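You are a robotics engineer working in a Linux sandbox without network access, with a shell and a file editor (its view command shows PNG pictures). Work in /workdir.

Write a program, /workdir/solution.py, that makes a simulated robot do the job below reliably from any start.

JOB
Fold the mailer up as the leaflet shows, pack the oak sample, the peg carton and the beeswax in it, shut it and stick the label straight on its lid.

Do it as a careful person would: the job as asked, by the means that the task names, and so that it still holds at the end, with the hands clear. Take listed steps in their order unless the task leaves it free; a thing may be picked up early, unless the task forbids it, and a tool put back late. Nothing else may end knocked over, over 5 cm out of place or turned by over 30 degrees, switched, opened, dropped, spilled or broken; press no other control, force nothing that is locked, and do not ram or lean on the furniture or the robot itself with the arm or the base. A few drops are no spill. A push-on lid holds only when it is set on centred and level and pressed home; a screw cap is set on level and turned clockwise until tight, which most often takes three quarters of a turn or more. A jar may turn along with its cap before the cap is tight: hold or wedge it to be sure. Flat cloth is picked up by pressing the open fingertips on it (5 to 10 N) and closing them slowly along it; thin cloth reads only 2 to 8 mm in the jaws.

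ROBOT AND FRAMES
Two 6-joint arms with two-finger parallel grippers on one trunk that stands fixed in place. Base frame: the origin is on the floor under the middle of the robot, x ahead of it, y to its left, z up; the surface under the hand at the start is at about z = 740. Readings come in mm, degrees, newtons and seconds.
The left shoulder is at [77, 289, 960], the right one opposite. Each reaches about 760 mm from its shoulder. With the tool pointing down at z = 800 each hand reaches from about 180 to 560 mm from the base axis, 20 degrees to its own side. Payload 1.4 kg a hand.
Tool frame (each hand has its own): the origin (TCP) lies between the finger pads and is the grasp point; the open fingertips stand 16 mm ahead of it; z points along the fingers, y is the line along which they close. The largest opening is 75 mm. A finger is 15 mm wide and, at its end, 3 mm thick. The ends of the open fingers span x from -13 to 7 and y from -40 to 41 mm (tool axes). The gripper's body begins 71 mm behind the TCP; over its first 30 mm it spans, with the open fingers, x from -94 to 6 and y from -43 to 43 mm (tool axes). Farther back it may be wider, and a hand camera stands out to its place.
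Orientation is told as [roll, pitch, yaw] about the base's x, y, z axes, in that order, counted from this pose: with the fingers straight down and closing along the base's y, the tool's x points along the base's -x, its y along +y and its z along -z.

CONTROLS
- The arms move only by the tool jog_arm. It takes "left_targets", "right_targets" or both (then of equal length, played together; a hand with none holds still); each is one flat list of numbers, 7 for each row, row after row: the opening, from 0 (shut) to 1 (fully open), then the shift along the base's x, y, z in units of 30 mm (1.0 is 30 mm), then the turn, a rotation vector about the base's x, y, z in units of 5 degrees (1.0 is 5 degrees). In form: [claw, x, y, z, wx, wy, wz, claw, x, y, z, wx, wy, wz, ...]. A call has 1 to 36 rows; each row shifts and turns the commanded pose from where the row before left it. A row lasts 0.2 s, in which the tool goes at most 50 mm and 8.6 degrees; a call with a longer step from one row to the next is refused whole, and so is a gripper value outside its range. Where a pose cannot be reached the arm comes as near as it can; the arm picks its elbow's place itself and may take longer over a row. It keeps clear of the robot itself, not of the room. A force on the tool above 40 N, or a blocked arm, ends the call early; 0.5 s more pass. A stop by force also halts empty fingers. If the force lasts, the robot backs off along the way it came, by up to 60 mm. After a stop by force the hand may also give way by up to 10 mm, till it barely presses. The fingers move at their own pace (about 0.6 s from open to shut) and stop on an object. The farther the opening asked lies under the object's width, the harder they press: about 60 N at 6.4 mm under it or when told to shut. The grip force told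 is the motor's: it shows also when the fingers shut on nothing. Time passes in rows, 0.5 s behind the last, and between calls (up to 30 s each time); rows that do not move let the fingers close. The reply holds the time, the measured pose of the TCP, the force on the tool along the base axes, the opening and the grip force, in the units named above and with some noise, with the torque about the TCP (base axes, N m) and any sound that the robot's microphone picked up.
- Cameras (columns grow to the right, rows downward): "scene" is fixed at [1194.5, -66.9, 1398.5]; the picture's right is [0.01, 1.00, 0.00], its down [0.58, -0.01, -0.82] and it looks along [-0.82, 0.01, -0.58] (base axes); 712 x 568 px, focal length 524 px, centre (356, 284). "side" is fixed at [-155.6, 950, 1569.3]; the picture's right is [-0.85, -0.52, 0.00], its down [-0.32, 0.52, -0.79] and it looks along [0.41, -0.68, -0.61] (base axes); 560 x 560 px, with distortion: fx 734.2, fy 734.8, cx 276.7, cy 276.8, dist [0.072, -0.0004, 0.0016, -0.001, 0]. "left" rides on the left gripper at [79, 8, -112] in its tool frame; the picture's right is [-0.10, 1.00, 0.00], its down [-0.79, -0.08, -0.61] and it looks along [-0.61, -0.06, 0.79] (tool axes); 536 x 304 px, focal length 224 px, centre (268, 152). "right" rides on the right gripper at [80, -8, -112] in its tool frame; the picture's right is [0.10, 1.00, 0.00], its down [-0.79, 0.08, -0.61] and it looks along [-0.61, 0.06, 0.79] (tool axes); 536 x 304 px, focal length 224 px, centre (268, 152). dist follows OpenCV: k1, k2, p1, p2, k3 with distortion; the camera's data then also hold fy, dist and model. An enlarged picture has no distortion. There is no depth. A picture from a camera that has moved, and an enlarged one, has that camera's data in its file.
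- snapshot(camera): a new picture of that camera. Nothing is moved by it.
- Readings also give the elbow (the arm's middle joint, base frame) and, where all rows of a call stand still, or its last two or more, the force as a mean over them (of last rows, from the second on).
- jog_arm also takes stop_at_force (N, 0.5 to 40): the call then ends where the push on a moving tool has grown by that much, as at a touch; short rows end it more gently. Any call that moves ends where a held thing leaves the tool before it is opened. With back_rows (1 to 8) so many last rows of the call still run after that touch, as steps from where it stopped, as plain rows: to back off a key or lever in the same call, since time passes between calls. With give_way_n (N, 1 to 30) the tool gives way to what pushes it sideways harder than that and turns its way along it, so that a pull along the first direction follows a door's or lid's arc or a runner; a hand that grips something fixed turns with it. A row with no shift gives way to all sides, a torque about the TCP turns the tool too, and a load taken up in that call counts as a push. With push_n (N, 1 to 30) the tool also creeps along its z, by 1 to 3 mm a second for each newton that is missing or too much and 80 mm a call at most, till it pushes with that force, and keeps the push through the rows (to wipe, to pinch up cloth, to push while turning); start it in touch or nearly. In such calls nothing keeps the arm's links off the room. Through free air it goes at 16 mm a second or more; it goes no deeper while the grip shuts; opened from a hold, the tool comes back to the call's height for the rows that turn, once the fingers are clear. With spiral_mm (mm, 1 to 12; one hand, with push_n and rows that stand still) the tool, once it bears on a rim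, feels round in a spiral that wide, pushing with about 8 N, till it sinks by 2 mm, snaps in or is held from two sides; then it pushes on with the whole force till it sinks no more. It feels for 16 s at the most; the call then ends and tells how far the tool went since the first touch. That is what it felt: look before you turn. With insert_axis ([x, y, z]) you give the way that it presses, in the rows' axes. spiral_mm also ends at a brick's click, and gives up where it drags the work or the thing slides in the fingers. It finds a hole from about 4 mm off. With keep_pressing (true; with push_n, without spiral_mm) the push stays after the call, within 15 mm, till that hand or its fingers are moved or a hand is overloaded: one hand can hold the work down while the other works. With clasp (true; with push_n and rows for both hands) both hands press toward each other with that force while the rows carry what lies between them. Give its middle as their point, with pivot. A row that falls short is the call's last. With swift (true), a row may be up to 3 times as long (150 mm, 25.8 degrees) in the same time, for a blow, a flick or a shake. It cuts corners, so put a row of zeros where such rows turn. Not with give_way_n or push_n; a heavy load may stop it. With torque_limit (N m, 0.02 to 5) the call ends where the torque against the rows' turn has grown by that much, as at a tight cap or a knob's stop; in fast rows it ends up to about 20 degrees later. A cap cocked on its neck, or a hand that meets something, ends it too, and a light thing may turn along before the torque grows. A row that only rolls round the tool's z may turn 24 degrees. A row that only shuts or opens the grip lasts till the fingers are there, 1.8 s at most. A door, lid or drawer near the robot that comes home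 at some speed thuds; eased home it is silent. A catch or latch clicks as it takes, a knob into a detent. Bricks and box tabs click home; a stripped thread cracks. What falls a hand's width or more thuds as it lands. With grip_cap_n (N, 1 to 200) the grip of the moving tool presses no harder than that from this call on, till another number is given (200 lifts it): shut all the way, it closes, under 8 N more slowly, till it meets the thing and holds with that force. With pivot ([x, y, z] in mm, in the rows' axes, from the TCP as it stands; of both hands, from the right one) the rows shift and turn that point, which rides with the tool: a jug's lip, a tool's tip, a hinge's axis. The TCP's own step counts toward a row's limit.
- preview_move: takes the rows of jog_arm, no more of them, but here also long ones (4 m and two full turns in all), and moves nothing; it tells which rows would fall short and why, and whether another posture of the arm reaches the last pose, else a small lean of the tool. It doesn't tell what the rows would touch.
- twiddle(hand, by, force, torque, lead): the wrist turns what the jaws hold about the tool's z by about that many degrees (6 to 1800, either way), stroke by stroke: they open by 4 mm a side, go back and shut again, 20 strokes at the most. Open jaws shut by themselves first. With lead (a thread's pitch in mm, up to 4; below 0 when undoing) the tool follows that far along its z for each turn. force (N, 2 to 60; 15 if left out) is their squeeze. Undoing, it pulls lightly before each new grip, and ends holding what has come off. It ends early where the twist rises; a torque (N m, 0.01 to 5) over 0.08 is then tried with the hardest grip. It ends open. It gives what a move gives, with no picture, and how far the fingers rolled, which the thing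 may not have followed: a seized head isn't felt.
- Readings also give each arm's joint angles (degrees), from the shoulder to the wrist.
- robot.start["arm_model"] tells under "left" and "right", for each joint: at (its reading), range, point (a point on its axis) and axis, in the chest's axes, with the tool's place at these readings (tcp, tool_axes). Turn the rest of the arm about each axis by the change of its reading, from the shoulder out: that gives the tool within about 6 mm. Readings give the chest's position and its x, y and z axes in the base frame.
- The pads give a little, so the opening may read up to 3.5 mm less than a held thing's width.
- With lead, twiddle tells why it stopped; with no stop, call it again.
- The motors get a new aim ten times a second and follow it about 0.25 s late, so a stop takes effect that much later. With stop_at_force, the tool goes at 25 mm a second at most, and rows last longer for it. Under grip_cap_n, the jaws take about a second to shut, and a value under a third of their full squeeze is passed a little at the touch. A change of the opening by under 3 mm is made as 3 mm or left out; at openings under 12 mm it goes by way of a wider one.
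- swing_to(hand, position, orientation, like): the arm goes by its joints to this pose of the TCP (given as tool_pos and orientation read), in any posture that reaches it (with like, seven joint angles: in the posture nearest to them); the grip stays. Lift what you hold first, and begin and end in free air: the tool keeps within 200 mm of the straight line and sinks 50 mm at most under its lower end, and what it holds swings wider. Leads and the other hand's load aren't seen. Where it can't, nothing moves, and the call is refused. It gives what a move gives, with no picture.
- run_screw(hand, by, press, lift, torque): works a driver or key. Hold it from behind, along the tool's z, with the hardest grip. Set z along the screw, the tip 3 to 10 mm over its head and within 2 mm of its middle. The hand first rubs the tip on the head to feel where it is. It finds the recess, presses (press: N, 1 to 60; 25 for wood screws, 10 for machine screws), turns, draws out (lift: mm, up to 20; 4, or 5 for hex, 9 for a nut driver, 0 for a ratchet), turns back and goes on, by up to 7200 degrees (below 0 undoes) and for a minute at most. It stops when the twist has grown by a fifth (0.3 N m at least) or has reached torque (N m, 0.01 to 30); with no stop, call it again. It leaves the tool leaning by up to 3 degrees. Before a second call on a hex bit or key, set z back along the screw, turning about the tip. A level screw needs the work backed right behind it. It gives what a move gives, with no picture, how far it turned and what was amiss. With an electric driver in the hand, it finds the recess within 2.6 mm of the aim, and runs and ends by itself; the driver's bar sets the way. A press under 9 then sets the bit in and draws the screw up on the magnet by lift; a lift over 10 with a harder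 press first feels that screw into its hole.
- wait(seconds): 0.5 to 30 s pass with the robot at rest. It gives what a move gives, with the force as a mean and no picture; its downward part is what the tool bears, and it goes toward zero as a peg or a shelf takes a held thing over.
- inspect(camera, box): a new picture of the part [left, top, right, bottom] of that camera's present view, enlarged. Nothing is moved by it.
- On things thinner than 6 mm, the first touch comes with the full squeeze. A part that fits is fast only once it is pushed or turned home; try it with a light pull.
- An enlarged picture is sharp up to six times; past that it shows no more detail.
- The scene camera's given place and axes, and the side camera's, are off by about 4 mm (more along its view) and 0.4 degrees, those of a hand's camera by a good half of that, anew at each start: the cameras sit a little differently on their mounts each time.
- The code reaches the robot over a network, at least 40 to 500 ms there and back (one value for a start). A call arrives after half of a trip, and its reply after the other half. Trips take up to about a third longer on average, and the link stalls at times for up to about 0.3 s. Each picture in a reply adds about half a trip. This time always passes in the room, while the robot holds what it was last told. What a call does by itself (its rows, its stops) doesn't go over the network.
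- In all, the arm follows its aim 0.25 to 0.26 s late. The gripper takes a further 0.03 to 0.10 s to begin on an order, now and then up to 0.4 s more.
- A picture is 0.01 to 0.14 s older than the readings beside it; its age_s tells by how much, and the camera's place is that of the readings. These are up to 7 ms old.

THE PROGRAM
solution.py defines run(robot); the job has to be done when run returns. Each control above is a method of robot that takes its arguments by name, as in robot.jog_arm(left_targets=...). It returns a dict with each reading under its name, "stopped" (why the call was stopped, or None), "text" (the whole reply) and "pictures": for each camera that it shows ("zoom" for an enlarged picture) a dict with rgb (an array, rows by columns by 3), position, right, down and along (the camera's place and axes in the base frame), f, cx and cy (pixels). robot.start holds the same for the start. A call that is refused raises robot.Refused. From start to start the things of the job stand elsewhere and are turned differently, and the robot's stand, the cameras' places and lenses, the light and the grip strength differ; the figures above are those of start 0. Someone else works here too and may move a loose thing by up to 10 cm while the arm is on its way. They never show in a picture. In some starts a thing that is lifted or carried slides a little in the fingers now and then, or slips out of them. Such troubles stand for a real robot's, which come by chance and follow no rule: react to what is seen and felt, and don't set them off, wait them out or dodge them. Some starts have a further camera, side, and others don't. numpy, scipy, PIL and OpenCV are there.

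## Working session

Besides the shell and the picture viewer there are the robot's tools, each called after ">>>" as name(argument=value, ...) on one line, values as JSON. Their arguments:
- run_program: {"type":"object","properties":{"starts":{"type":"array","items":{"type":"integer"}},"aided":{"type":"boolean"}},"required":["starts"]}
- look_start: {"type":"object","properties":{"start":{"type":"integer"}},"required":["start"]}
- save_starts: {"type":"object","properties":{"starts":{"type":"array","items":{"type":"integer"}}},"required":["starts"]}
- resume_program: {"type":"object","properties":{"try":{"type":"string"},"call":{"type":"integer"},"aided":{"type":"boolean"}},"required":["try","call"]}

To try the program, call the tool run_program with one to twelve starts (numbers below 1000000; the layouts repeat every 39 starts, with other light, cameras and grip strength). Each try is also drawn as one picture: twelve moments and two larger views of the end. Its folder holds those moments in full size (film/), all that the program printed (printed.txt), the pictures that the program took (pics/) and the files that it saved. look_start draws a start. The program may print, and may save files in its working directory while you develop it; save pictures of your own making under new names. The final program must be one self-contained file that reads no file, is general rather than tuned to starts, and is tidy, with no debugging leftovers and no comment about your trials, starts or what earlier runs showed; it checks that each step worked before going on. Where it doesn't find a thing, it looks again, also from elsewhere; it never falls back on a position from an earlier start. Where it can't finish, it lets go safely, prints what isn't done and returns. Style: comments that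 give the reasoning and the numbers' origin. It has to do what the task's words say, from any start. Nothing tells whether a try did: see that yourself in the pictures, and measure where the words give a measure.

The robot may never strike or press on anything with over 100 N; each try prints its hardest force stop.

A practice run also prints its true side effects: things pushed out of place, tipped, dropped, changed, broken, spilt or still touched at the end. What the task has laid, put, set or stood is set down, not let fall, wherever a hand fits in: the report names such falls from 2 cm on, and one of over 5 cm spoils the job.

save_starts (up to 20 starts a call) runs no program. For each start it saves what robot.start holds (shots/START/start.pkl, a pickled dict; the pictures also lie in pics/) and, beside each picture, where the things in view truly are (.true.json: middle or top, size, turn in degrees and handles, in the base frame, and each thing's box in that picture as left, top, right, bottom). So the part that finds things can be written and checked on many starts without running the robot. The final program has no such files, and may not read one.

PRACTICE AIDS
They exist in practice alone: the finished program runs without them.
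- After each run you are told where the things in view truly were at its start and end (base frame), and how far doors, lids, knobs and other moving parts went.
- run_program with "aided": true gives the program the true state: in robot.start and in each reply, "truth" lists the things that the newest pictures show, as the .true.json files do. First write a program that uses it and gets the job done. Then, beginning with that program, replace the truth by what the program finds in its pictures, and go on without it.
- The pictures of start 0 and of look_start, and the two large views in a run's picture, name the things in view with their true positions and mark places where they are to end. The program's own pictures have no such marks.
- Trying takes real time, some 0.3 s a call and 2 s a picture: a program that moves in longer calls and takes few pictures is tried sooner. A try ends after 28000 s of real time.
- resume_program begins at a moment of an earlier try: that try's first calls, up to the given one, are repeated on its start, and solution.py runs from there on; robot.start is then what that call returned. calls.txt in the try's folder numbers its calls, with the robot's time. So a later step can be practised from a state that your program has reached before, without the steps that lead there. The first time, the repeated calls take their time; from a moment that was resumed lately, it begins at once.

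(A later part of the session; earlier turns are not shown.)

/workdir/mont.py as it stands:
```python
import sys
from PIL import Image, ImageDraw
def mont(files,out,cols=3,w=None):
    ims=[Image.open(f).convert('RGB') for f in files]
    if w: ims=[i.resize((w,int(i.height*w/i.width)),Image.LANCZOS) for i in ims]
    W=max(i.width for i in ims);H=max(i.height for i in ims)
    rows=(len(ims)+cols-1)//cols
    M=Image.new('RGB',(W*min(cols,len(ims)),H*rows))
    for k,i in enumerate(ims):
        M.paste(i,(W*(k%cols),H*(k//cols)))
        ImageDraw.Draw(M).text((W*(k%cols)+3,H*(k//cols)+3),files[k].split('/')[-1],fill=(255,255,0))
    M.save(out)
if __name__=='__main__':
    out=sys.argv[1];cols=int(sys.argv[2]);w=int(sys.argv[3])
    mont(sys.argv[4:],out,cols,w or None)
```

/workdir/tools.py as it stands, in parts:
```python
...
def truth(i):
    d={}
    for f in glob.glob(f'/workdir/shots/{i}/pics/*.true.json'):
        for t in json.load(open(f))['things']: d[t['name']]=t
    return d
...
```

```bash
cd /workdir; cat src/e_fold.py src/y_dev.py src/z_exp.py old/stages027.py
```

```text
# ---------------------------------------------------------------- folding

def hinge(crease, angle):
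    _, at, axis, _ = PANELS[crease]
    return spin(axis, angle, at)


def steps(first, last, size=14):
    return np.linspace(first, last, int(abs(last - first) / size) + 2)


def blend(x, knots, *rows):
    """Each row's value at x, of values told at the knots."""
    return [np.interp(x, knots, row) for row in rows]


OTHER = {"left": "right", "right": "left"}
NOTHING = np.zeros(3)
STRAIGHT_EDGE = (7, 0, 16.3)
WING_INWARD = np.array([-0.34, -0.94, 0])
PARKED = aim((200, -10, 100), 0, (20, 0), OPEN)


def wing_edge(u):
    return u, 214.5 + (141 - u) * 0.363


class Folder(Rig):
    """The moves that fold the mailer. All are told in its frame, as for the right hand; the left mirrors them."""

    def placed(self, hand, aims):
        return [(a.mirrored() if hand == "left" else a).moved(self.world.floor()) for a in aims]

    def own(self, hand):
        """The hand's last aim, as the moves tell it."""
        last = self.arms[hand].aim.moved(inverse(self.world.floor()))
        return last.mirrored() if hand == "left" else last

    def angle(self, crease):
        return self.world.angles()[crease]

    def move(self, hand, *aims, **options):
        self.go(**options, **{hand: self.placed(hand, aims)})

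    def press(self, hand, *aims, speed=50, rest=0):
        return self.push(speed, rest, **{hand: self.placed(hand, aims)})

    def park(self, *hands):
        paths = {}
        for hand in hands:
            now = self.own(hand).but(force=NOTHING)
            height = apply(now.tool, now.at)[2]
            paths[hand] = self.placed(hand, [now.moved(shift(z=max(100 - height, 0))), PARKED])
        self.go(**paths)
        for hand in hands:
            if self.arms[hand].adrift:
                self.anchor(hand)

    def survey(self, slid=3, cameras=HANDS, **ranges):
        """Looks how the mailer lies; `ranges` tell between which angles the creases that were worked on may be."""
        world, views = self.world, [self.view(name) for name in cameras]
        ranges = {crease.replace("_", " "): span for crease, span in ranges.items()}
        choices = {world.index(crease): steps(*span, 2.5) for crease, span in ranges.items()}
        if slid > 5:
            choices.update({index: world.x[index] + np.linspace(-1, 1, 15) * reach
                            for index, reach in zip(world.at["mailer"], (slid, slid, slid / 3))})
        world.search(views, choices)
        for crease in ranges:
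            world.expect(crease, self.angle(crease), 4)
        world.loosen(slid, slid / 3)
        return world.fit(views)

    def hold(self, hand, spot, lean, width, force, camera=0):
        """Presses the mailer on the table with the fingertips."""
        down = touch((*spot, CARD), -Z, camera, lean, width)
        self.move(hand, down.moved(shift(z=95)), down.moved(shift(z=6)))
        self.press(hand, down, down.but(force=-force * Z), speed=70)

    def let_go(self, hand):
        self.press(hand, self.own(hand).but(force=NOTHING), speed=100)
        self.park(hand)

    def slide(self, hand, goal):
        """Drags the mailer by its floor; the fingertips grip card better than the table does."""
        self.hold(hand, (0, -8), (20, -10), OPEN, 6, -20)
        arm = self.arms[hand]
        grip = inverse(self.world.floor()) @ arm.tool()
        pressing = arm.aim.moved(inverse(self.world.floor()))
        command = goal
        for _ in range(3):
            self.push(110, 1, **{hand: [pressing.moved(command)]})
            reached = arm.tool() @ inverse(grip)
            x, y, yaw = *apply(arm.tool(), pressing.at)[:2], np.degrees(np.arctan2(reached[1, 0], reached[0, 0]))
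            reached = shift(x, y, TABLE) @ spin(Z, yaw) @ shift(*-apply(grip, pressing.at)[:2])
            miss = between(reached, goal) * (1, 1, 0, 0, 0, 1)
            self.show(f"slid {miss}", hand)
            if np.linalg.norm(miss[:2]) < 6 and abs(miss[5]) < 2.5:
                break
            command = nudge(miss, command[:3, 3]) @ command
        self.world.reset(self.world.at["mailer"], [*reached[:2, 3], yaw], [6, 6, 2])
        self.push(110, **{hand: [pressing.moved(self.world.floor())]})
        self.let_go(hand)
        self.survey(20)

    def raise_back(self, hand):
        """Lifts the flat lid by a wing's edge, and so creases the back wall.

        A fingertip on the table meets only the 3 mm of the edge, and soon jumps over it. So one finger lifts the
        edge by a little while the hand rolls, and the other, whose tip is then well below the card, takes over."""
        width = 36

        def at_edge(angle, u, camera, lean, tip, along, across):
            frame = hinge("back", angle)
            force = frame[:3, :3] @ (along * WING_INWARD + across * Z)
            return aim(NOTHING, camera, lean, width, at=tip).moved(
                shift(*apply(frame, (*wing_edge(u), 0))) @ spin(Z, -110)).but(force=force)

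        def first(angle, along=0.0, across=0.0):
            lean = (9 + angle, np.interp(angle, (0, 2, 6), (2, 0, -15)))
            return at_edge(angle, 132, -7, lean, (7, -width / 2 - 2, 16.3), along, across)

        def second(angle, along, across=1.5):
            over, roll, camera = blend(angle, (6, 20, 80), (15, 17, 24), (-15, -15, 18), (7, 7, 7))
            return at_edge(angle, 94, camera, (over, roll), (7, width / 2 + 2, 5), along, across)

        self.hold(OTHER[hand], (10, -12), (26, 0), 36, 22)
        clear = first(0).moved(shift(*-3 * WING_INWARD))
        self.move(hand, clear.moved(shift(z=95)), clear.moved(shift(z=5)), within=1)
        self.survey(1)
        self.press(hand, clear.but(force=-3 * Z), speed=30, rest=1)
        self.press(hand, first(0, 3.5, -3), speed=30, rest=1); self.show("edge", hand)
        self.press(hand, first(2, 3.5, 0.4), first(6, 3.5, 1), speed=25, rest=1); self.show("first", hand)
        self.press(hand, second(6, 3.5, 1), speed=25, rest=1); self.show("second", hand)
        self.press(hand, second(12, 6), second(18, 6), second(25, 6), speed=30); self.show("25", hand)
        self.press(hand, *[second(a, np.interp(a, (30, 80), (6, 2))) for a in (35, 50, 65, 80)], speed=70); self.show("80", hand)
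        self.press(hand, *[second(a, 0, 0) for a in (80, 65, 50, 38)], second(38, 0, 0).moved(shift(45, 14, -22)), speed=120)
        self.park(hand)
        self.let_go(OTHER[hand])
        self.survey(back=(0, 50), lid=(-6, 12))

    def fold_back(self, hand, top):
        """Presses the back wall over to `top` degrees by the wing's edge."""
        def pushing(angle, along=0.0, across=1.0):
            lean = blend(angle, (28, 95, 172), (10, 11, 6), (-25, -7, 0))
            return hooked(hinge("back", angle), wing_edge(110), WING_INWARD, -103, lean, STRAIGHT_EDGE, 14, along, across)

        rest = self.angle("back") + 0.6 * self.angle("lid")
        near = pushing(rest, 0, 0).moved(shift(2, 8, 0))
        self.move(hand, near.moved(shift(60, 0, 40)), near.moved(shift(z=35)), near)
        self.press(hand, *[pushing(a, np.interp(a, (35, 80), (2.5, 0))) for a in steps(rest, top)], speed=110, rest=1); self.show("pressed", hand)
        self.press(hand, *[pushing(a, 0, 0) for a in steps(top, 70)], pushing(70, 0, 0).moved(shift(90, 0, 0)), speed=170)
        self.park(hand)
        self.survey(back=(40, 100), lid=(-8, 12))

    def start_front(self, hand):
        """Holds the flat front wall down and lifts the rest by a wing, which creases the front wall."""
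        frames = panel_frames(np.eye(4), {"back": self.angle("back"), "lid": self.angle("lid")})
        u, v = wing_edge(122)

        def pinch(front, width, frame=None):
            if frame is None:
                frame = panel_frames(spin(X, front, (0, -59, CARD / 2)), {"back": 90 - front})["right wing"]
            return aim(apply(frame, (u - 8, v - 20, CARD / 2)), 0, (33, 0), width)

        self.hold(OTHER[hand], (33, -108), (21, 0), 0, 22)
        around = pinch(0, 50, frames["right wing"])
        self.move(hand, around.moved(shift(60, 0, 40)), around.moved(shift(25, 0, 35)), around)
        self.press(hand, around.but(0), rest=4); self.show("pinched", hand)
        self.press(hand, *[pinch(a, 0).but(force=(0, 0, 3 * min(a / 10, 1))) for a in steps(0, 64)], speed=90, rest=1); self.show("lifted", hand)
        self.press(hand, *[pinch(a, 0) for a in steps(64, 8)], speed=120); self.show("lowered", hand)
        self.press(hand, pinch(8, 50), rest=2)
        self.move(hand, pinch(8, 50).moved(shift(25, 0, 35)), pinch(8, 50).moved(shift(70, 0, 35)))
        self.park(hand)
        self.let_go(OTHER[hand])
        self.survey(8, front=(0, 50), back=(50, 100), lid=(-10, 10))

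    def fold_front(self, hand, top):
        def pushing(angle, along=0.0, across=3.0):
            lean = blend(angle, (28, 95), (3, 6), (-10, -14))
            return hooked(hinge("front", angle), (36, -127.5), Y, 0, lean, (0, 0, 16.3), 14, along, across)

        rest = self.angle("front")
        near = pushing(rest, 0, 0).moved(shift(0, -12, 0))
        self.move(hand, near.moved(shift(z=80)), near)
        self.press(hand, *[pushing(a, np.interp(a, (35, 80), (3, 0)), np.interp(a, (rest, rest + 45), (0.5, 3.5)))
                           for a in steps(rest, top)], speed=60, rest=1); self.show("pressed", hand)
        self.press(hand, *[pushing(a, 0, 0) for a in steps(top, 65)], speed=120)
        self.park(hand)
        self.survey(front=(40, 100))


import pickle, os, copy, time, traceback, glob, re
np.set_printoptions(precision=1, suppress=True, linewidth=200)
FAKE = os.environ.get('V'); NUMBER = int(FAKE or re.findall(r'start(\d+)', os.getcwd())[-1])
class Stub:
    def __init__(s, robot, start): s.robot, s.start = robot, start
    def __getattr__(s, k): return getattr(s.robot, k)
TOP = globals().get('Packer', Folder)
class Dev(TOP):
    def __init__(s, robot):
        s.n = 0; s.tr = {}; s.fits = []; s.out = open('log.txt', 'a'); s.clock = 0; s.done = None; s.fresh = []; c = None; now = robot.start
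        if now['clock'] > 1:
            f = min(glob.glob(f'/workdir/ckpt/{NUMBER}_*.pkl'), key=lambda f: (round(abs(float(f[:-4].split('_')[-1]) - now['clock']), 1), -os.path.getmtime(f)))
            c = pickle.load(open(f, 'rb')); robot = Stub(robot, c['start']); s.say('resumed', f, now['clock'])
        s.upd(robot.start); s.cams = {k: View(v) for k, v in robot.start['pictures'].items() if k not in HANDS}
        super().__init__(robot)
        if c:
            s.__dict__.update(c['dev']); s.world.__dict__.update(c['world'])
            for h, a in s.arms.items():
                a.__dict__.update(c[h]); a.aim = Aim(**c[h + 'aim']); a.read(now)
        fit = s.world.fit
        def logged(views, *a, **o):
            w = s.world; x, P = w.x.copy(), w.P.copy(); g = fit(views, *a, **o); vs = []
            for v in views:
                v = copy.copy(v); v.rgb = v.rgb.clip(0, 255).astype(np.uint8); vs.append(v.__dict__)
            s.fits.append(dict(n=s.n, views=vs, x0=x, P0=P, x=w.x.copy(), mounts=w.mounts, truth={k: s.tr[k] for k in s.fresh}))
            if s.done: s.say(f'   look {s.n} {g[0]}/{g[1]}', w.x[w.at['mailer']], ' '.join(f'{s.short(k)}={a:.0f}' for k, a in w.angles().items() if abs(a) > 1.5), '|', s.state())
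            return g
        s.world.fit = logged
    def checkpoint(s, name):
        s.done = name
        if FAKE: return
        s.call('wait', seconds=0.5)
        c = dict(start=s.robot.start, dev={k: v for k, v in s.__dict__.items() if k in ('n', 'tr', 'done') + KEEP}, world={k: v for k, v in s.world.__dict__.items() if k not in ('chains', 'fit')})
        for h, a in s.arms.items(): c[h] = {k: v for k, v in a.__dict__.items() if k not in ('world', 'chain', 'aim')}; c[h + 'aim'] = a.aim.__dict__
        pickle.dump(c, open(f'/workdir/ckpt/{NUMBER}_{name}_{s.clock}.pkl', 'wb')); s.say(f'== {name} done at call {s.n} t={s.clock:.0f}')
    def upd(s, r):
        for t in r.get('truth', []): s.tr[t['name']] = t
        if 'truth' in r: s.fresh = [t['name'] for t in r['truth']]
        s.clock = r.get('clock', s.clock)
    def call(s, tool, **a):
        r = super().call(tool, **a); s.n += 1; s.upd(r)
        if tool in ('jog_arm', 'swing_to', 'wait'):
            extra = [l for l in r['text'].split('\n') if not any(l.startswith(k) for k in ('clock', 'left_', 'right_', 'chest', 'left joints allow', 'right joints allow', 'stops so far'))]
            if extra: s.say('  ', s.n, extra)
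        return r
    def say(s, *a): print(*a, file=s.out, flush=True)
    def short(s, k): return ''.join(w[0] for w in k.split()) if ' ' in k else k[:2]
    def now(s, k, default=0): return s.tr.get('mailer ' + k, {}).get('now', default)
    def zoom(s, name, P, half):
        v = s.cams[name]; p = v.project(P); h = half * v.f[0] / v.depth(P)
        return s.call('inspect', camera=name, box=[int(p[0] - h), int(p[1] - h), int(p[0] + h), int(p[1] + h)])
    def peek(s, half=200):
        for n in s.cams: s.zoom(n, s.world.floor()[:3, 3] + (0, 0, 50), half)
    def state(s):
        m = s.tr.get('mailer')
        return ("M=%.0f,%.0f,%.0f,%.0f,%.0f " % (*m['centre'], m['yaw'], m['tilt']) if 'mailer' in s.fresh else '') + ' '.join(s.short(n[7:]) + f"={s.tr[n]['now']:.0f}" for n in s.fresh if abs(s.tr[n].get('now', 0)) >= 1.5)
    def show(s, tag, *hs):
        B = inverse(s.world.floor()); out = f"{s.n} t={s.clock:.0f} {tag}:"
        for h in hs:
            a = s.arms[h]; p = apply(B @ a.tool(), a.aim.at)
            out += f" {h[0]} {np.round(p).astype(int)} err{np.round(p - apply(B @ a.aim.tool, a.aim.at)).astype(int)} w{a.width:.0f}"
        s.say(out, s.state())
    def save(s):
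        pickle.dump(dict(start={k: v for k, v in s.robot.start.items() if k != 'pictures'}, fits=s.fits), open('log.pkl', 'wb'))
KEEP = ()
def run(robot):
    d = Dev(robot); todo = stages(d); names = [n for n, _ in todo]
    try:
        for name, step in todo[names.index(d.done) + 1 if d.done else 0:]:
            step(); d.checkpoint(name)
    except Exception: print(traceback.format_exc())
    d.save()
def calibrate(d):
    w = d.world; m = d.tr['mailer']; w.reset(w.at['mailer'], [*m['centre'][:2], m['yaw']], [1, 1, .5])
    for h in HANDS: w.fit([d.view(h, d.robot.start['pictures'][h])], (30, 30, 20, 20, 12, 8, 5, 3, 2, 2))
    B = shift(*w.floor()[:3, 3]) @ spin(Z, -90)
    for (u, v, z), cam, lean in (((140, 20, 130), -80, (0, 0)), ((130, -30, 90), -40, (25, -12)), ((130, 20, 100), 0, (5, 0)), ((120, 0, 70), 0, (25, 0))):
        d.go(left=[aim((-u, v, z), -180 - cam, (-lean[0], lean[1]), OPEN).moved(B)], right=[aim((u, v, z), cam, lean, OPEN).moved(B)])
        d.look('left', 'right', reaches=(20, 12, 8, 5, 3, 2, 2))
    d.park(*HANDS)
def place(x, y, yaw): return shift(x, y, TABLE) @ spin(Z, yaw)
def stages(d):
    def test():
        w = d.world; h = 'left'; arm = d.arms[h]
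        def M(): m = d.tr['mailer']; return np.array([*m['centre'][:2], m['yaw']])
        def H(): T = arm.tool(); return np.array([*apply(T, (0, 0, 16))[:2], np.degrees(np.arctan2(T[1, 0], T[0, 0]))])
        d.move('right', PARKED.moved(shift(90, 0, 40)))
        for lean, width, force, speed in ((0, 75, 5, 40), (-10, 75, 5, 40), (0, 0, 5, 40), (0, 75, 3, 40)):
            w.reset(w.at['mailer'], M(), [1, 1, .5])
            down = touch((40, 0, CARD), -Z, 0, (lean, 0), width)
            d.move(h, down.moved(shift(z=20)), down.moved(shift(z=5))); d.press(h, down, down.but(force=-force * Z), rest=1)
            out = f'{lean} {width} {force}: '
            for T in (shift(0, -40, 0), shift(0, 20, 0), shift(-40, 0, 0), shift(20, 0, 0), spin(Z, 15, (40, 0, 0))):
                m, g = M(), H(); d.press(h, down.but(force=-force * Z).moved(T), speed=speed, rest=1); dm, dh = M() - m, H() - g
                out += f'{np.linalg.norm(dm[:2]):.0f}/{np.linalg.norm(dh[:2]):.0f},{dm[2]:.0f}/{(dh[2] + 180) % 360 - 180:.0f}  '
            d.say(out); d.press(h, arm.aim.moved(inverse(w.floor())).mirrored().but(force=NOTHING)); d.move(h, down.moved(shift(z=30)))
        d.park('left'); h = 'right'; arm = d.arms[h]
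        for spot, way, cam, f in (((190, 56), -Y, -90, 1.5), ((190, -56), Y, 0, 1.5), ((235, 0), -X, -90, 2.5)):
            w.reset(w.at['mailer'], M(), [1, 1, .5])
            a = touch((*(np.array(spot) - 12 * way[:2]), 0), -Z, cam, 5 * way[:2], 0)
            d.move(h, a.moved(shift(z=40)), a.moved(shift(z=5)), within=1.5); d.press(h, a.but(force=-3 * Z), rest=1)
            out = f'push {spot}: '
            for k in (35, 60):
                m, g = M(), H(); d.press(h, a.but(force=-f * Z + 2.5 * way).moved(shift(*k * way)), speed=50, rest=1)
                out += f'{M() - m} hand {(H() - g)[:2]} z={apply(arm.tool(), (0, 0, 16.3))[2] - TABLE:.1f} | '
            d.say(out); d.move(h, a.moved(shift(*45 * way + 40 * Z)))
    return [('cal', lambda: calibrate(d)), ('t', test)]
def stages(d):
    def fake(**k):
        if FAKE:
            for c, a in k.items(): d.world.expect(c.replace('_', ' '), a, 1)
    return [('cal', lambda: calibrate(d)),
            ('p1', lambda: d.slide('left', place(315, -25, -103))),
            ('raise', lambda: (d.raise_back('right'), fake(back=28))),
            ('p2', lambda: d.slide('left', place(380, 0, -90))),
            ('back', lambda: (d.hold('left', (203, 0), (30, 0), OPEN, 25), d.fold_back('right', 165), fake(back=85), d.let_go('left'))),
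            ('start', lambda: (d.start_front('right'), fake(front=28))),
            ('front', lambda: (d.hold('left', (203, 0), (30, 0), OPEN, 25), d.fold_front('right', 165), fake(front=85), d.let_go('left'), d.peek())),
            ]
```

```bash
cd /workdir; cat plan.py fake.py t12.py mk.sh lg.sh; cat old/exp021.py
```

```text
"""Offline design aid: margins (joints, arm-arm, crossbar, card, table) of hand poses, and an optimiser over them."""
from body import *
S0=start(25); CH={h:Chain(S0,h) for h in HANDS}
SETS=[np.load(f'/workdir/tmp/spheres{k}.npy') for k in(1,2)]; SETS=[np.vstack([s,s[s[:,0]==1]+(1,0,0,0,0)]) for s in SETS]
LN=['palm','finger','finger','w5','w4','fore']
def dot(a,b): return (a*b).sum(-1)
def nrm(a): return a/np.linalg.norm(a,axis=-1,keepdims=True)
def ik(hand,T,W):
    """joint angles, link frames"""
    s=1 if hand=='left' else -1; base=np.array([60.1,300*s,960.1]); zt=T[:,:3,2]; c5=T[:,:3,:3]@np.array([-44,0,-166.3])+T[:,:3,3]
    e=nrm((c5-base)*(1,1,0)); n=np.cross(Z,e); d=nrm(zt-dot(zt,n)[:,None]*n); p3=c5-74*d
    r=dot(p3-base,e)-20; z=p3[:,2]-base[2]; D=np.hypot(r,z); c=(D*D-264**2-252.2**2)/(2*264*252.2)
    el=np.degrees(np.arccos(np.clip(c,-1,1))); q2=np.degrees(np.arctan2(r,z)-np.arctan2(252.2*sin(el),264+252.2*cos(el))); q3=el+13.76-np.maximum(c-1,0)*600
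    q4=(np.degrees(np.arctan2(dot(d,e),d[:,2]))-q2-el-13.76+180)%360-180; q5=np.degrees(np.arccos(-s*dot(zt,n))); a4=-s*np.cross(n,d)
    x0=np.cross(n,d); q6=np.degrees(np.arctan2(dot(np.cross(x0,T[:,:3,0]),zt),dot(x0,T[:,:3,0])))*-s
    q=np.c_[-s*np.degrees(np.arctan2(e[:,1],e[:,0])),q2,q3,q4,q5,q6]
    elbow=base+e*(20+264*sin(q2))[:,None]+Z*(264*cos(q2))[:,None]; f=nrm(p3-elbow); c5=T[:,:3,:3]@np.array([-44,0,-164])+T[:,:3,3]
    L=np.tile(np.eye(4),(len(T),6,1,1)); L[:,:3]=T[:,None]; L[:,2,:,1]*=-1; L[:,1:3,:3,3]+=L[:,1:3,:3,1]*W[:,None,None]/2
    for k,cols in((3,(a4,np.cross(zt,a4),zt,c5)),(4,(a4,n,np.cross(a4,n),c5)),(5,(f,n,np.cross(f,n),p3))): L[:,k,:3]=np.stack(cols,-1)
    return q,L
def on(L,s): T=L[:,s[:,0].astype(int)]; return np.einsum('nkij,kj->nki',T[...,:3,:3],s[:,1:4])+T[...,:3,3]
def thin(P,step): return P[np.unique(np.round(P/step),axis=0,return_index=True)[1]]
def cloud(hand):
    s=1 if hand=='left' else -1; F=np.vstack([thin(FINGER[FINGER[:,2]>-12],6),thin(FINGER[FINGER[:,2]<=-12],11)])
    rows=[(0,*p,0) for p in np.vstack([thin(PALM,18),thin(CAMS[hand],14)])]+[(k,*p,0) for k in(1,2) for p in F]
    rows+=[(4,s*-x,0,0,33) for x in(-70,-35,0,35,70)]+[(4,0,0,s*z,33) for z in(35,74)]+[(5,-x,0,10,40) for x in range(0,250,40)]
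    return np.array(rows,float)
CLOUD={h:cloud(h) for h in HANDS}
SDF=np.array([cv2.distanceTransform((OWNER!=k+1).astype(np.uint8),cv2.DIST_L2,5) for k in range(len(PANELS))],np.float32); PN=list(PANELS)
def card(P,frames):
    B=np.linalg.inv(np.array(list(frames.values()))); p=P@B[:,:3,:3].transpose(0,2,1)+B[:,None,:3,3]; ij=np.clip(p[...,:2]+320.5,0,639)
    side=SDF[np.arange(len(B))[:,None],ij[...,1].astype(int),ij[...,0].astype(int)]+np.abs(p[...,:2]+320.5-ij).sum(-1)
    d=np.hypot(side,p[...,2]-1.5)-1.5; return d.min(0),d.argmin(0)
def margins(states,box=(385,0,-90),free=14,boxes=(),B=None):
    """states: (dict hand->Aim in the mailer frame, angles). Returns name -> (score, value, info); 1 is enough."""
    B=shift(box[0],box[1],TABLE)@spin(Z,box[2]) if B is None else B; out={}; Ls={}
    def note(k,need,v,info):
        sc=v/need; i=np.unravel_index(sc.argmin(),sc.shape); out[k]=(sc[i],v[i],f'#{i[0]} {info(*i)}')
    fr=[panel_frames(B,a) for _,a in states]
    for h in states[0][0]:
        T=B@np.array([s[h].tool for s,_ in states]); q,L=ik(h,T,np.array([s[h].width for s,_ in states],float)); Ls[h]=L; lim=CH[h].limits.copy(); lim[2,0]=22
        note(h[0]+' joint',8,np.minimum(q-lim[:,0],lim[:,1]-q),lambda i,j:f'j{j+1}={q[i,j]:.0f}')
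        s=np.vstack(SETS); p=on(L,s)
        note(h[0]+' bar',28,np.linalg.norm(np.maximum(np.maximum((-60,-430,800)-p,p-(150,430,865)),0),axis=2)-s[:,4],lambda i,j:LN[int(s[j,0])])
        C=CLOUD[h]; P=on(L,C); up=np.where(C[:,0]<3,16.3-C[:,3],220); k=up>free; P,up,C=P[:,k],up[k],C[k]; need=np.minimum(up*.13,14)
        ds,pn=map(np.array,zip(*[card(P[i],fr[i]) for i in range(len(P))]))
        note(h[0]+' card',need,ds-C[:,4],lambda i,j:f'{LN[int(C[j,0])]}{C[j,1:4].round()} {PN[pn[i,j]]}')
        note(h[0]+' table',need*1.5,P[...,2]-TABLE-C[:,4],lambda i,j:f'{LN[int(C[j,0])]}{C[j,1:4].round()}')
        for n,(lo,hi) in enumerate(boxes):
            note(h[0]+f' thing{n}',need,np.linalg.norm(np.maximum(np.maximum(lo-P,P-hi),0),axis=2)-C[:,4],lambda i,j:f'{LN[int(C[j,0])]}{C[j,1:4].round()}')
    if len(Ls)==2:
        G=[]
        for s in SETS:
            a,b=on(Ls['left'],s)-B[:3,3],on(Ls['right'],s)-B[:3,3]
            G.append((np.sqrt(np.maximum(dot(a,a)[:,:,None]+dot(b,b)[:,None]-2*a@b.transpose(0,2,1),0))-s[:,4][:,None]-s[:,4]).reshape(len(a),-1))
        n=len(s); note('gap',35,(G[0].min(1)+G[1].min(1))/2,lambda i:f'{LN[int(s[G[1][i].argmin()//n,0])]}-{LN[int(s[G[1][i].argmin()%n,0])]}')
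    return out
def report(m,below=1.3): return '; '.join(f'{k} {v:.0f} ({sc:.1f}) {i}' for k,(sc,v,i) in sorted(m.items(),key=lambda x:x[1][0]) if sc<below) or 'clear'
def opt(fn,seed=0,n=900,boxes=((385,0,-90),),kw={},**P):
    """P: name=(low, liked, high)."""
    rng=np.random.default_rng(seed); lo,x0,hi=np.array(list(P.values()),float).T; span=np.maximum(hi-lo,1e-9)
    def cost(x):
        st=fn(**dict(zip(P,x))); return sum(sum(max(0,1.25-v[0])**2 for v in margins(st,b,**kw).values()) for b in boxes)/len(boxes)+.15*(((x-x0)/span)**2).sum()
    pop=[x0]+[lo+span*rng.random(len(lo)) for _ in range(n//6)]; c=[cost(x) for x in pop]; k=np.argsort(c)[:12]; pop=np.array(pop)[k]; c=np.array(c)[k]
    for it in range(n*5//6):
        i=it%12; a,b=rng.choice(12,2,replace=False); x=np.clip(pop[i]+.6*(pop[c.argmin()]-pop[i])+.6*(pop[a]-pop[b])+span*rng.normal(0,.02,len(lo)),lo,hi); v=cost(x)
        if v<c[i]: pop[i],c[i]=x,v
    x=dict(zip(P,pop[c.argmin()].round())); print(f'cost {c.min():.2f}',' '.join(f'{k}={v:.0f}' for k,v in x.items()))
    for b in boxes: print('  ',b,report(margins(fn(**x),b,**kw)))
    return x
if __name__=='__main__':
    import caps
    for h in HANDS:
        q=CH[h].at+(5,20,-10,-20,25,40); T=CH[h].forward(q)[0]; q2,L=ik(h,T[None],np.array([40.])); print(q,q2,np.abs(L[0]-caps.links(CH[h],q,40)).max((1,2)),len(CLOUD[h]))
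        print(on(L,CLOUD[h])[0,-14:-7].round(),CH[h].forward(q)[1][3],arm_points(CH[h],q,40,h)['wrist'].mean(0))
"""Dry run: a kinematic stand-in for the robot, to catch errors and joint limits."""
import sys,os
from tools import start,truth
import plan
g={}; exec(compile(open('/workdir/solution.py').read(),'solution.py','exec'),g); globals().update(g)
class Fake:
    class Refused(Exception): pass
    def __init__(s,i):
        s.start=start(i); s.start['truth']=list(truth(i).values()); s.r=dict(s.start); s.ch={h:Chain(s.start,h) for h in HANDS}
        s.q={h:s.ch[h].at for h in HANDS}; s.t=0
        s.T={h:pose(Rotation.from_euler('xyz',s.r[h+'_orientation'],degrees=True).as_matrix()@np.diag([-1.,1,-1]),s.r[h+'_tool_pos']) for h in HANDS}
    def jog_arm(s,**k):
        txt='clock'; R={h:np.reshape(k[h+'_targets'],(-1,7)) for h in HANDS if h+'_targets' in k}; N=len(next(iter(R.values()))); assert N<=36 and all(len(r)==N for r in R.values())
        worst={}; states=[]
        def note(key,val,info): 
            if val<worst.get(key,(1e9,))[0]: worst[key]=(val,info)
        for i in range(N):
            for h,rows in R.items():
                r=rows[i]; assert 0<=r[0]<=1 and np.linalg.norm(r[1:4])*30<=50 and np.linalg.norm(r[4:])*5<=8.6
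                s.T[h]=nudge(np.r_[r[1:4]*30,r[4:]*5],s.T[h][:3,3])@s.T[h]
                s.q[h],m=s.ch[h].solve(s.T[h],s.q[h]); mg=np.abs(s.q[h][:,None]-s.ch[h].limits).min(1)-m
                if s.q[h][2]<14: mg[2]=min(mg[2],s.q[h][2]-9)
                note(h+' joint',mg.min(),f'j{mg.argmin()+1} {s.q[h].round()}'); s.r[h+'_width']=max(r[0]*75,0)
            states.append(({h:Aim(inverse(Fake.d.world.floor())@s.T[h],s.r[h+'_width']) for h in HANDS},Fake.d.world.angles()))
        for h in R:
            s.r[h+'_tool_pos']=s.T[h][:3,3]; s.r[h+'_orientation']=Rotation.from_matrix(s.T[h][:3,:3]@np.diag([-1.,1,-1])).as_euler('xyz',degrees=True)
            s.r[h+'_joint angles']=np.insert(s.q[h],2,0)
        for key,(v,info) in worst.items():
            if v<{'joint':5,'gap':25,'bar':20,'table':5}[key.split()[-1]]: txt+=f'\nLIMIT {key} {v:.0f} {info}'
        m=plan.margins(states,B=Fake.d.world.floor(),free=22); m={k:v for k,v in m.items() if 'joint' not in k and (k[0] in [h[0] for h in R] or k=='gap') and not (('card' in k or 'table' in k) and (Fake.pushing or v[0]>.6))}
        if plan.report(m,.75)!='clear': txt+='\nLIMIT '+plan.report(m,.75)
        s.t+=N*.2+.8
        return dict(s.r,text=txt,clock=s.t,stopped=None)
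    def wait(s,seconds): s.t+=seconds; return dict(s.r,text='clock',clock=s.t,stopped=None)
    def snapshot(s,camera): return dict(pictures={camera:s.start['pictures'][camera]})
    def inspect(s,camera,box): return dict(pictures={'zoom':s.start['pictures'][camera]})
_i,_p=Dev.__init__,Rig.push; Fake.pushing=False
def init(s,r): Fake.d=s; _i(s,r)
def push(s,*a,**k): Fake.pushing=True; r=_p(s,*a,**k); Fake.pushing=False; return r
Dev.__init__,Rig.push=init,push
World.fit=lambda s,*a,**k:(100,100)
World.search=lambda s,*a,**k:None
Arm.learn=lambda s:s.lead.fill(0)
find_mount=g['find_mount']=lambda v,h:(nominal_mount(h),1)
os.makedirs('/workdir/tmp/fake',exist_ok=True); os.chdir('/workdir/tmp/fake')
for i in sys.argv[1:]:
    open('log.txt','w').close(); t=time.time(); run(Fake(int(i))); L=open('log.txt').read().split('\n')
    print('start',i,'cpu',round(time.time()-t,1),([''] + [l for l in L if ' t=' in l])[-1][:30])
    for k,l in enumerate(L):
        if 'LIMIT' in l: print(l[:230].replace('LIMIT ',''),'<',next((m.split(':')[0] for m in L[k:] if ' t=' in m),''))
from plan import *
BX=[(380,-30,-90),(380,80,-90)]
def hinge(c,a): _,at,ax,_=PANELS[c]; return spin(ax,a,at)
def at_edge(fr, spot, cam, lean, tip, width): return aim(apply(fr,(*spot,0)),cam,lean,width,at=tip)
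import sys
which=sys.argv[1]
if 'a' in which:  # raise back, phase 3
    def f(hv,hl,hl2,c1,lu,lv):
        st=[]
        for a in (20,40,60,80):
            s=(a-20)/60
            st.append((dict(left=touch((-10,hv,3),-Z,180,(hl,hl2),36),right=at_edge(hinge('back',a),(96,231),-103+s*(c1+103),(-18+s*(lu+18),-8+s*(lv+8)),(7,20,6),36)),{'back':a-8,'lid':12}))
        return st
    opt(f,n=300,boxes=[(275,-70,-90),(275,90,-95),(320,0,-100)],kw=dict(free=25),hv=(-45,-10,0),hl=(-35,-20,0),hl2=(-15,0,15),c1=(-130,-103,-80),lu=(-10,5,30),lv=(-45,-25,-10))
if 'b' in which:  # overfold back
    def f(c0,u0,v0,c1,u1,v1,c2,u2,v2,hl,hv):
        st=[]
        for a in (28,60,95,130,172):
            g=lambda *x:np.interp(a,(28,95,172),x)
            st.append((dict(left=touch((-203,0,3),-Z,180,(hl,hv),75),right=hooked(hinge('back',a),(110,225.5),np.array([-.34,-.94,0]),g(c0,c1,c2),(g(u0,u1,u2),g(v0,v1,v2)),(7,0,16.3),14)),{'back':a}))
        return st
    opt(f,n=400,boxes=BX,kw=dict(free=25),c0=(-130,-105,-80),u0=(0,10,30),v0=(-45,-18,-5),c1=(-130,-105,-80),u1=(0,10,30),v1=(-20,-3,10),c2=(-130,-105,-60),u2=(0,5,30),v2=(-15,0,15),hl=(-40,-25,0),hv=(-15,0,15))
if 'c' in which:  # front start: pinch right wing, lift
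    def f(hu,hv,hl,hl2,hc,cam,lu,lv0,lv1,pu):
        st=[]
        for a in (0,30,62):
            lv=lv0+(lv1-lv0)*a/62; back=90-lv-a
            fl=spin(X,a,(0,-59,1.5)); fr=panel_frames(fl,{'back':back,'front':a})
            B=inverse(fl); edge=214.5+(141-pu)*.363
            r=aim(apply(fr['right wing'],(pu,edge-20,1.5)),cam,(lu,lv),3)
            st.append((dict(left=touch((hu,hv,3),-Z,hc,(hl,hl2),0),right=r),{'back':back,'front':a},fl))
        return st
    import plan
    _pf=plan.panel_frames
    def g(**k):
        st=f(**k); out=[]
        for h,a,fl in st: out.append((h,dict(a,_fl=fl)))
        return out
    plan.panel_frames=lambda B,a:_pf(B@a.get('_fl',np.eye(4)),a)
    opt(g,n=400,boxes=BX,kw=dict(free=25),hu=(-60,-30,20),hv=(-118,-105,-80),hl=(-40,-20,0),hl2=(-20,0,10),hc=(180,180,181),cam=(0,0,1),lu=(5,20,40),lv0=(-5,0,5),lv1=(-25,0,20),pu=(100,115,130))
if 'd' in which:  # front overfold
    def f(u,c0,u0,v0,c1,u1,v1,c2,u2,v2):
        st=[]
        for a in (28,60,95,130,170):
            g=lambda *x:np.interp(a,(28,95,170),x)
            st.append((dict(left=touch((-203,0,3),-Z,180,(-25,0),75),right=hooked(hinge('front',a),(u,-127.5),Y,g(c0,c1,c2),(g(u0,u1,u2),g(v0,v1,v2)),(0,0,16.3),14)),{'back':86,'front':a}))
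        return st
    opt(f,n=400,boxes=BX,kw=dict(free=22),u=(25,35,70),c0=(-20,0,20),u0=(0,5,30),v0=(-30,-15,0),c1=(-20,0,20),u1=(0,5,30),v1=(-30,-15,0),c2=(-20,0,20),u2=(0,5,30),v2=(-30,-15,0))
#!/bin/bash
# usage: mk.sh [experiment file] -> solution.py
cd /workdir; cat src/[a-y]_*.py ${1:-src/z_exp.py} > solution.py; python3 -m py_compile solution.py
#!/bin/bash
# short view of a run's log
for d in /workdir/runs/$1_*; do echo "== $(basename $d)"; sed -E 's/ +/ /g; s/\[ /[/g; s/\.0([],])/\1/g' $d/log.txt | cut -c1-${2:-220}; grep -A30 Traceback $d/printed.txt | tail -3 | cut -c1-250; done
def experiment(d):
    w = d.world; calibrate(d)
    N = int(os.environ.get('V') or os.getcwd().split('start')[-1]); V = N // 39
    def F(*aims): return [a.moved(w.floor()) for a in aims]
    def hold(h, p, cam, lean, f=20):
        a = touch((*p, 3), -Z, cam, lean)
        d.go(**{h: F(a.moved(shift(z=40)), a.moved(shift(z=6)))}); d.push(**{h: F(a, a.but(force=-f * Z))})
    def unhold(h):
        a = d.arms[h].aim; d.push(**{h: [a.but(force=0 * Z)]}); d.go(**{h: [a.but(force=0 * Z).moved(shift(z=40))]})
    if N % 39 == 19:
        def behind(a, r=56, gap=0):
            n = np.array([0, sin(a), cos(a)])
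            return touch(np.array([70, -59 - r * cos(a), 1.5 + r * sin(a)]) - (1.5 + gap) * n, n, 0, (15, -3 + max(a - 90, 0) * .1))
        def under(a, f=0, gap=0): return aim((70, -59 - (68.5 + gap) * cos(a), 1.5 + 68.5 * sin(a)), 0, (0, -6), 0, f * np.array([-.25, cos(a), -sin(a)]) + min(f, 2) * np.array([0, sin(a), cos(a)]), at=(0, -4, 5))
        d.go(right=F(under(0, 0, 8).moved(shift(50, 0, 50))))
        hold('left', (-30, 35), 270, (-22, 0), 22)
        d.go(right=F(under(0, 0, 8).moved(shift(z=30)), under(0, 0, 6)))
        d.push(right=F(under(0, 7), under(15, 7), under(30, 6), under(45, 4), under(60, 1))); d.show('60', 'right')
        for top in (90, 110, 130, 150, 165):
            if top == 130: unhold('left'); hold('left', (-60, 30), 180, (-32, 0), 15)
            d.push(right=F(*[behind(a) for a in range(top % 20 + 60, top + 1, 20)]), speed=70); d.show(f'to {top}', 'right')
            if top > 140: d.zoom('scene', w.floor()[:3, 3], 200)
            d.push(right=F(*[behind(a) for a in range(top, 49, -20)], behind(50, 50, 8)), speed=70); d.show(f'released', 'right')
    else:
        def pad(u, z, f, width=32, lean=8): return aim((u, -88, z), -90, (lean, 0), width, f, at=(0, -width / 2, 16.3))
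        def arc(a, f): return pad(90 + 53 * cos(a), .5 + 53 * sin(a), (-f * cos(a) - .8 * sin(a), 0, .8 * cos(a) - f * sin(a)))
        d.go(right=F(pad(150, 40, 0 * Z)))
        hold('left', (-30, -88), 270, (-22, 0), 15)
        for k in range(4):
            d.go(right=F(pad(147.5, 5, 0 * Z, 40)), within=1); w.loosen(1, .5); d.look('left', 'right')
            d.push(right=F(pad(147, .5, (0, 0, -1), 40), pad(147, .5, (0, 0, -1), 40), pad(143, .5, (-3.5, 0, -.7))), speed=30, rest=1); d.show('edge', 'right')
            d.push(right=F(*[arc(a, f) for a, f in ((8, 3.5), (15, 3.5), (30, 3), (45, 2))]), speed=50); d.show('45', 'right')
            d.push(right=F(pad(150, 40, 0 * Z))); d.show('released', 'right')
            if d.tr.get('mailer right front ear', {}).get('now', 20) > 12: break
        def behind(a, r=44, gap=0):
            n = np.array([-sin(a), 0, cos(a)])
            return touch(np.array([90 + r * cos(a), -88, 1.5 + r * sin(a)]) - (1.5 + gap) * n, n, -90, (30, 0))
        def under(a, f=0, gap=0): return aim((90 + (54 + gap) * cos(a), -88, 1.5 + 54 * sin(a)), -90, (30, 0), 0, f * np.array([-cos(a), 0, -sin(a)]), at=(0, 4, 7))
        d.go(right=F(under(22, 0, 10)))
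        d.push(right=F(under(22, 2), under(45, 1), under(60))); d.show('60', 'right')
        for top in (70, 90, 110, 130, 150, 170):
            d.push(right=F(*[behind(a) for a in range(top % 20 + 60, top + 1, 20)]), speed=70); d.show(f'to {top}', 'right')
            if top > 140: d.zoom('scene', w.floor()[:3, 3], 200)
            d.push(right=F(*[behind(a) for a in range(top, 49, -20)], behind(40, 50, 8)), speed=70); d.show(f'released', 'right')
    d.call('wait', seconds=10); d.show('waited')
```

View /workdir/start0/pics/000_scene.png

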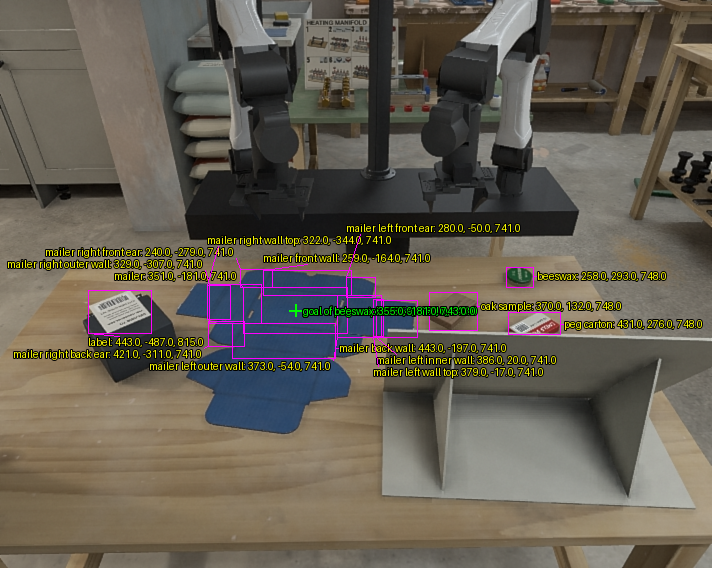

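View /workdir/start0/pics/000_side.png

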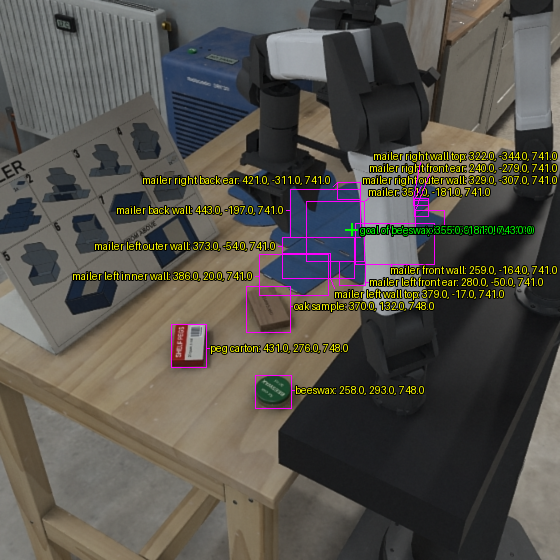

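```bash
cd /workdir; ls runs/003_start4/pics; cat t11.py; cat tools.py dv.py; python3 -c "
from tools import *
t=truth(7)
for k,v in t.items(): print(k,{a:b for a,b in v.items() if a not in ('name','box')})
" | cut -c1-260
```

```text
000_left.json
000_left.png
000_right.json
000_right.png
000_scene.json
000_scene.png
000_side.json
000_side.png
001_zoom.json
001_zoom.png
002_zoom.json
002_zoom.png
003_zoom.json
003_zoom.png
004_zoom.json
004_zoom.png
005_zoom.json
005_zoom.png
006_zoom.json
006_zoom.png
007_zoom.json
007_zoom.png
008_zoom.json
008_zoom.png
009_zoom.json
009_zoom.png
010_zoom.json
010_zoom.png
011_zoom.json
011_zoom.png
012_zoom.json
012_zoom.png
013_zoom.json
013_zoom.png
014_zoom.json
014_zoom.png
from dv import *
from tools import truth
import glob,json
def allt(i):
    d={}
    for f in glob.glob(f'shots/{i}/pics/*.true.json'):
        j=json.load(open(f)); 
        for t in (j if isinstance(j,list) else j['things']): d[t['name']]=t
    return d
def rect(c,yaw,a,b): return apply(shift(c[0],c[1],0)@spin(Z,yaw),[(x,y,0) for x in np.linspace(-a/2,a/2,9) for y in np.linspace(-b/2,b/2,9)])
D=cv2.distanceTransform(((OWNER==0)|(np.arange(640)[:,None]-320>250)).astype(np.uint8),cv2.DIST_L2,5)
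for i in range(39):
    t=truth(i); P=[]
    for n,a,b in(('oak sample',95,52),('peg carton',85,50),('beeswax',50,50)):
        if n in t: P.append(rect(t[n]['centre'],t[n]['yaw'],a,b))
    l=t['label']; f=apply(shift(*l['centre'])@spin(Z,l['yaw']),(0,32,0)); P.append(rect(f,l['yaw'],120,118)); P=np.vstack(P)
    out=f"{i:2} {t['mailer']['centre'][0]:.0f},{t['mailer']['centre'][1]:.0f},{t['mailer']['yaw']:.0f} n={len(P)//81} feeder {f[0]:.0f},{f[1]:.0f} |"
    for x,yaw in((345,-90),(380,-90),(380,-105)):
        ok=[]
        for y in range(-200,141,10):
            p=apply(inverse(shift(x,y,0)@spin(Z,yaw)),P); ij=np.clip(p[:,:2]+320,0,639).astype(int)
            if D[ij[:,1],ij[:,0]].min()>10: ok.append(y)
        out+=f"  {min(ok)}..{max(ok)}" if ok else '  none'
    print(out)
import numpy as np, json, cv2, glob, pickle
from PIL import Image
def load(path):
    c=json.load(open(path.replace('.png','.json')))
    for k in('position','right','down','along'): c[k]=np.array(c[k],float)
    c['rgb']=np.array(Image.open(path).convert('RGB')); return c
def proj(c,P):
    d=np.asarray(P,float)-c['position']; z=d@c['along']
    return np.stack([c['cx']+c['f']*(d@c['right'])/z, c['cy']+c['f']*(d@c['down'])/z],-1)
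def truth(i):
    d={}
    for f in glob.glob(f'/workdir/shots/{i}/pics/*.true.json'):
        for t in json.load(open(f))['things']: d[t['name']]=t
    return d
def start(i): return pickle.load(open(f'/workdir/shots/{i}/start.pkl','rb'))
import sys,pickle,glob,json,time
from PIL import Image
for f in sorted(glob.glob('/workdir/src/[a-x]_*.py')): exec(compile(open(f).read(),f,'exec'))
np.set_printoptions(precision=2,suppress=True,linewidth=200)
from tools import truth,start
def draw(w,v,reach=2,k=1.5):
    e,J,m,f=w.misses(v,reach)
    im=cv2.resize(v.rgb.clip(0,255).astype(np.uint8),None,fx=k,fy=k,interpolation=cv2.INTER_CUBIC)
    for p,ok,b,mm in zip(e.pixels,f,e.bare,m):
        cv2.circle(im,tuple(np.round(((p+.5)*k-.5)*8).astype(int)),10,((0,255,0) if b else (0,255,255)) if ok and abs(mm)<1.2 else (255,0,0),-1,cv2.LINE_AA,3)
    return im
def sheet(ims,cols,name='/workdir/tmp/m.png'):
    h=max(i.shape[0] for i in ims); w=max(i.shape[1] for i in ims)
    S=np.zeros((h*(-(-len(ims)//cols)),w*cols,3),np.uint8)
    for k,i in enumerate(ims): S[k//cols*h:k//cols*h+i.shape[0],k%cols*w:k%cols*w+i.shape[1]]=i
    Image.fromarray(S).save(name)
mailer {'centre': [366.0, -20.0, 741.0], 'size': [186.0, 118.0, 3.0], 'yaw': -87.0, 'tilt': 0, 'foot_top_z': [740.0, 743.0]}
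oak sample {'centre': [531.0, 375.0, 748.0], 'size': [95.0, 52.0, 16.0], 'yaw': -112.0, 'tilt': 0, 'foot_top_z': [740.0, 756.0]}
mailer inside {'top': [370.0, -19.0, 743.0], 'size': [142.0, 91.0], 'yaw': -87.0}
peg carton {'centre': [423.0, 370.0, 748.0], 'size': [85.0, 50.0, 16.0], 'yaw': -75.0, 'tilt': 0, 'foot_top_z': [740.0, 756.0]}
beeswax {'centre': [318.0, 352.0, 748.0], 'size': [54.0, 54.0, 17.0], 'yaw': 148.0, 'tilt': 0, 'foot_top_z': [740.0, 757.0]}
label {'centre': [393.0, -336.0, 815.0], 'size': [76.0, 100.0, 0.0], 'yaw': -83.0, 'tilt': 0, 'foot_top_z': [814.0, 816.0]}
mailer front wall {'centre': [273.0, -24.0, 741.0], 'moves': 'turns', 'axis': [-0.04, 1.0, 0.0], 'pivot': [307.0, -22.0, 741.0], 'now': 0.0, 'shut_open': [90.0, 0.0]}
mailer left inner wall {'centre': [357.0, 183.0, 741.0], 'handles': [[356.0, 210.0, 741.0]], 'moves': 'turns', 'axis': [1.0, 0.04, 0.0], 'pivot': [358.0, 149.0, 741.0], 'now': 0.0, 'shut_open': [90.0, 0.0]}
mailer right front ear {'centre': [279.0, -140.0, 741.0], 'handles': [[284.0, -160.0, 741.0]], 'moves': 'turns', 'axis': [-1.0, -0.04, 0.0], 'pivot': [276.0, -114.0, 741.0], 'now': -0.0, 'shut_open': [90.0, 0.0]}
mailer left wall top {'centre': [359.0, 146.0, 741.0], 'moves': 'turns', 'axis': [1.0, 0.04, 0.0], 'pivot': [359.0, 143.0, 741.0], 'now': 0.0, 'shut_open': [90.0, 0.0]}
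mailer left front ear {'centre': [269.0, 93.0, 741.0], 'handles': [[272.0, 113.0, 741.0]], 'moves': 'turns', 'axis': [1.0, 0.04, 0.0], 'pivot': [268.0, 66.0, 741.0], 'now': -0.0, 'shut_open': [90.0, 0.0]}
mailer left outer wall {'centre': [360.0, 108.0, 741.0], 'moves': 'turns', 'axis': [1.0, 0.04, 0.0], 'pivot': [362.0, 74.0, 741.0], 'now': -0.0, 'shut_open': [90.0, 0.0]}
mailer right outer wall {'centre': [371.0, -147.0, 741.0], 'moves': 'turns', 'axis': [-1.0, -0.04, 0.0], 'pivot': [370.0, -113.0, 741.0], 'now': -0.0, 'shut_open': [90.0, 0.0]}
mailer right wall top {'centre': [373.0, -185.0, 741.0], 'moves': 'turns', 'axis': [-1.0, -0.04, 0.0], 'pivot': [373.0, -182.0, 741.0], 'now': 0.0, 'shut_open': [90.0, 0.0]}
mailer back wall {'centre': [459.0, -16.0, 741.0], 'moves': 'turns', 'axis': [0.04, -1.0, 0.0], 'pivot': [425.0, -17.0, 741.0], 'now': -0.0, 'shut_open': [90.0, 0.0]}
mailer left back ear {'centre': [453.0, 101.0, 741.0], 'handles': [[448.0, 121.0, 741.0]], 'moves': 'turns', 'axis': [1.0, 0.04, 0.0], 'pivot': [456.0, 74.0, 741.0], 'now': 0.0, 'shut_open': [90.0, 0.0]}
```

```bash
cd /workdir; python3 mont.py tmp/m.png 2 700 runs/003_start4/pics/003_zoom.png runs/003_start4/pics/005_zoom.png runs/003_start4/pics/010_zoom.png runs/003_start4/pics/012_zoom.png; ls -la tmp/m.png
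```

```text
-rw-r--r-- 1 agent agent 1949924 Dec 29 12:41 tmp/m.png
```

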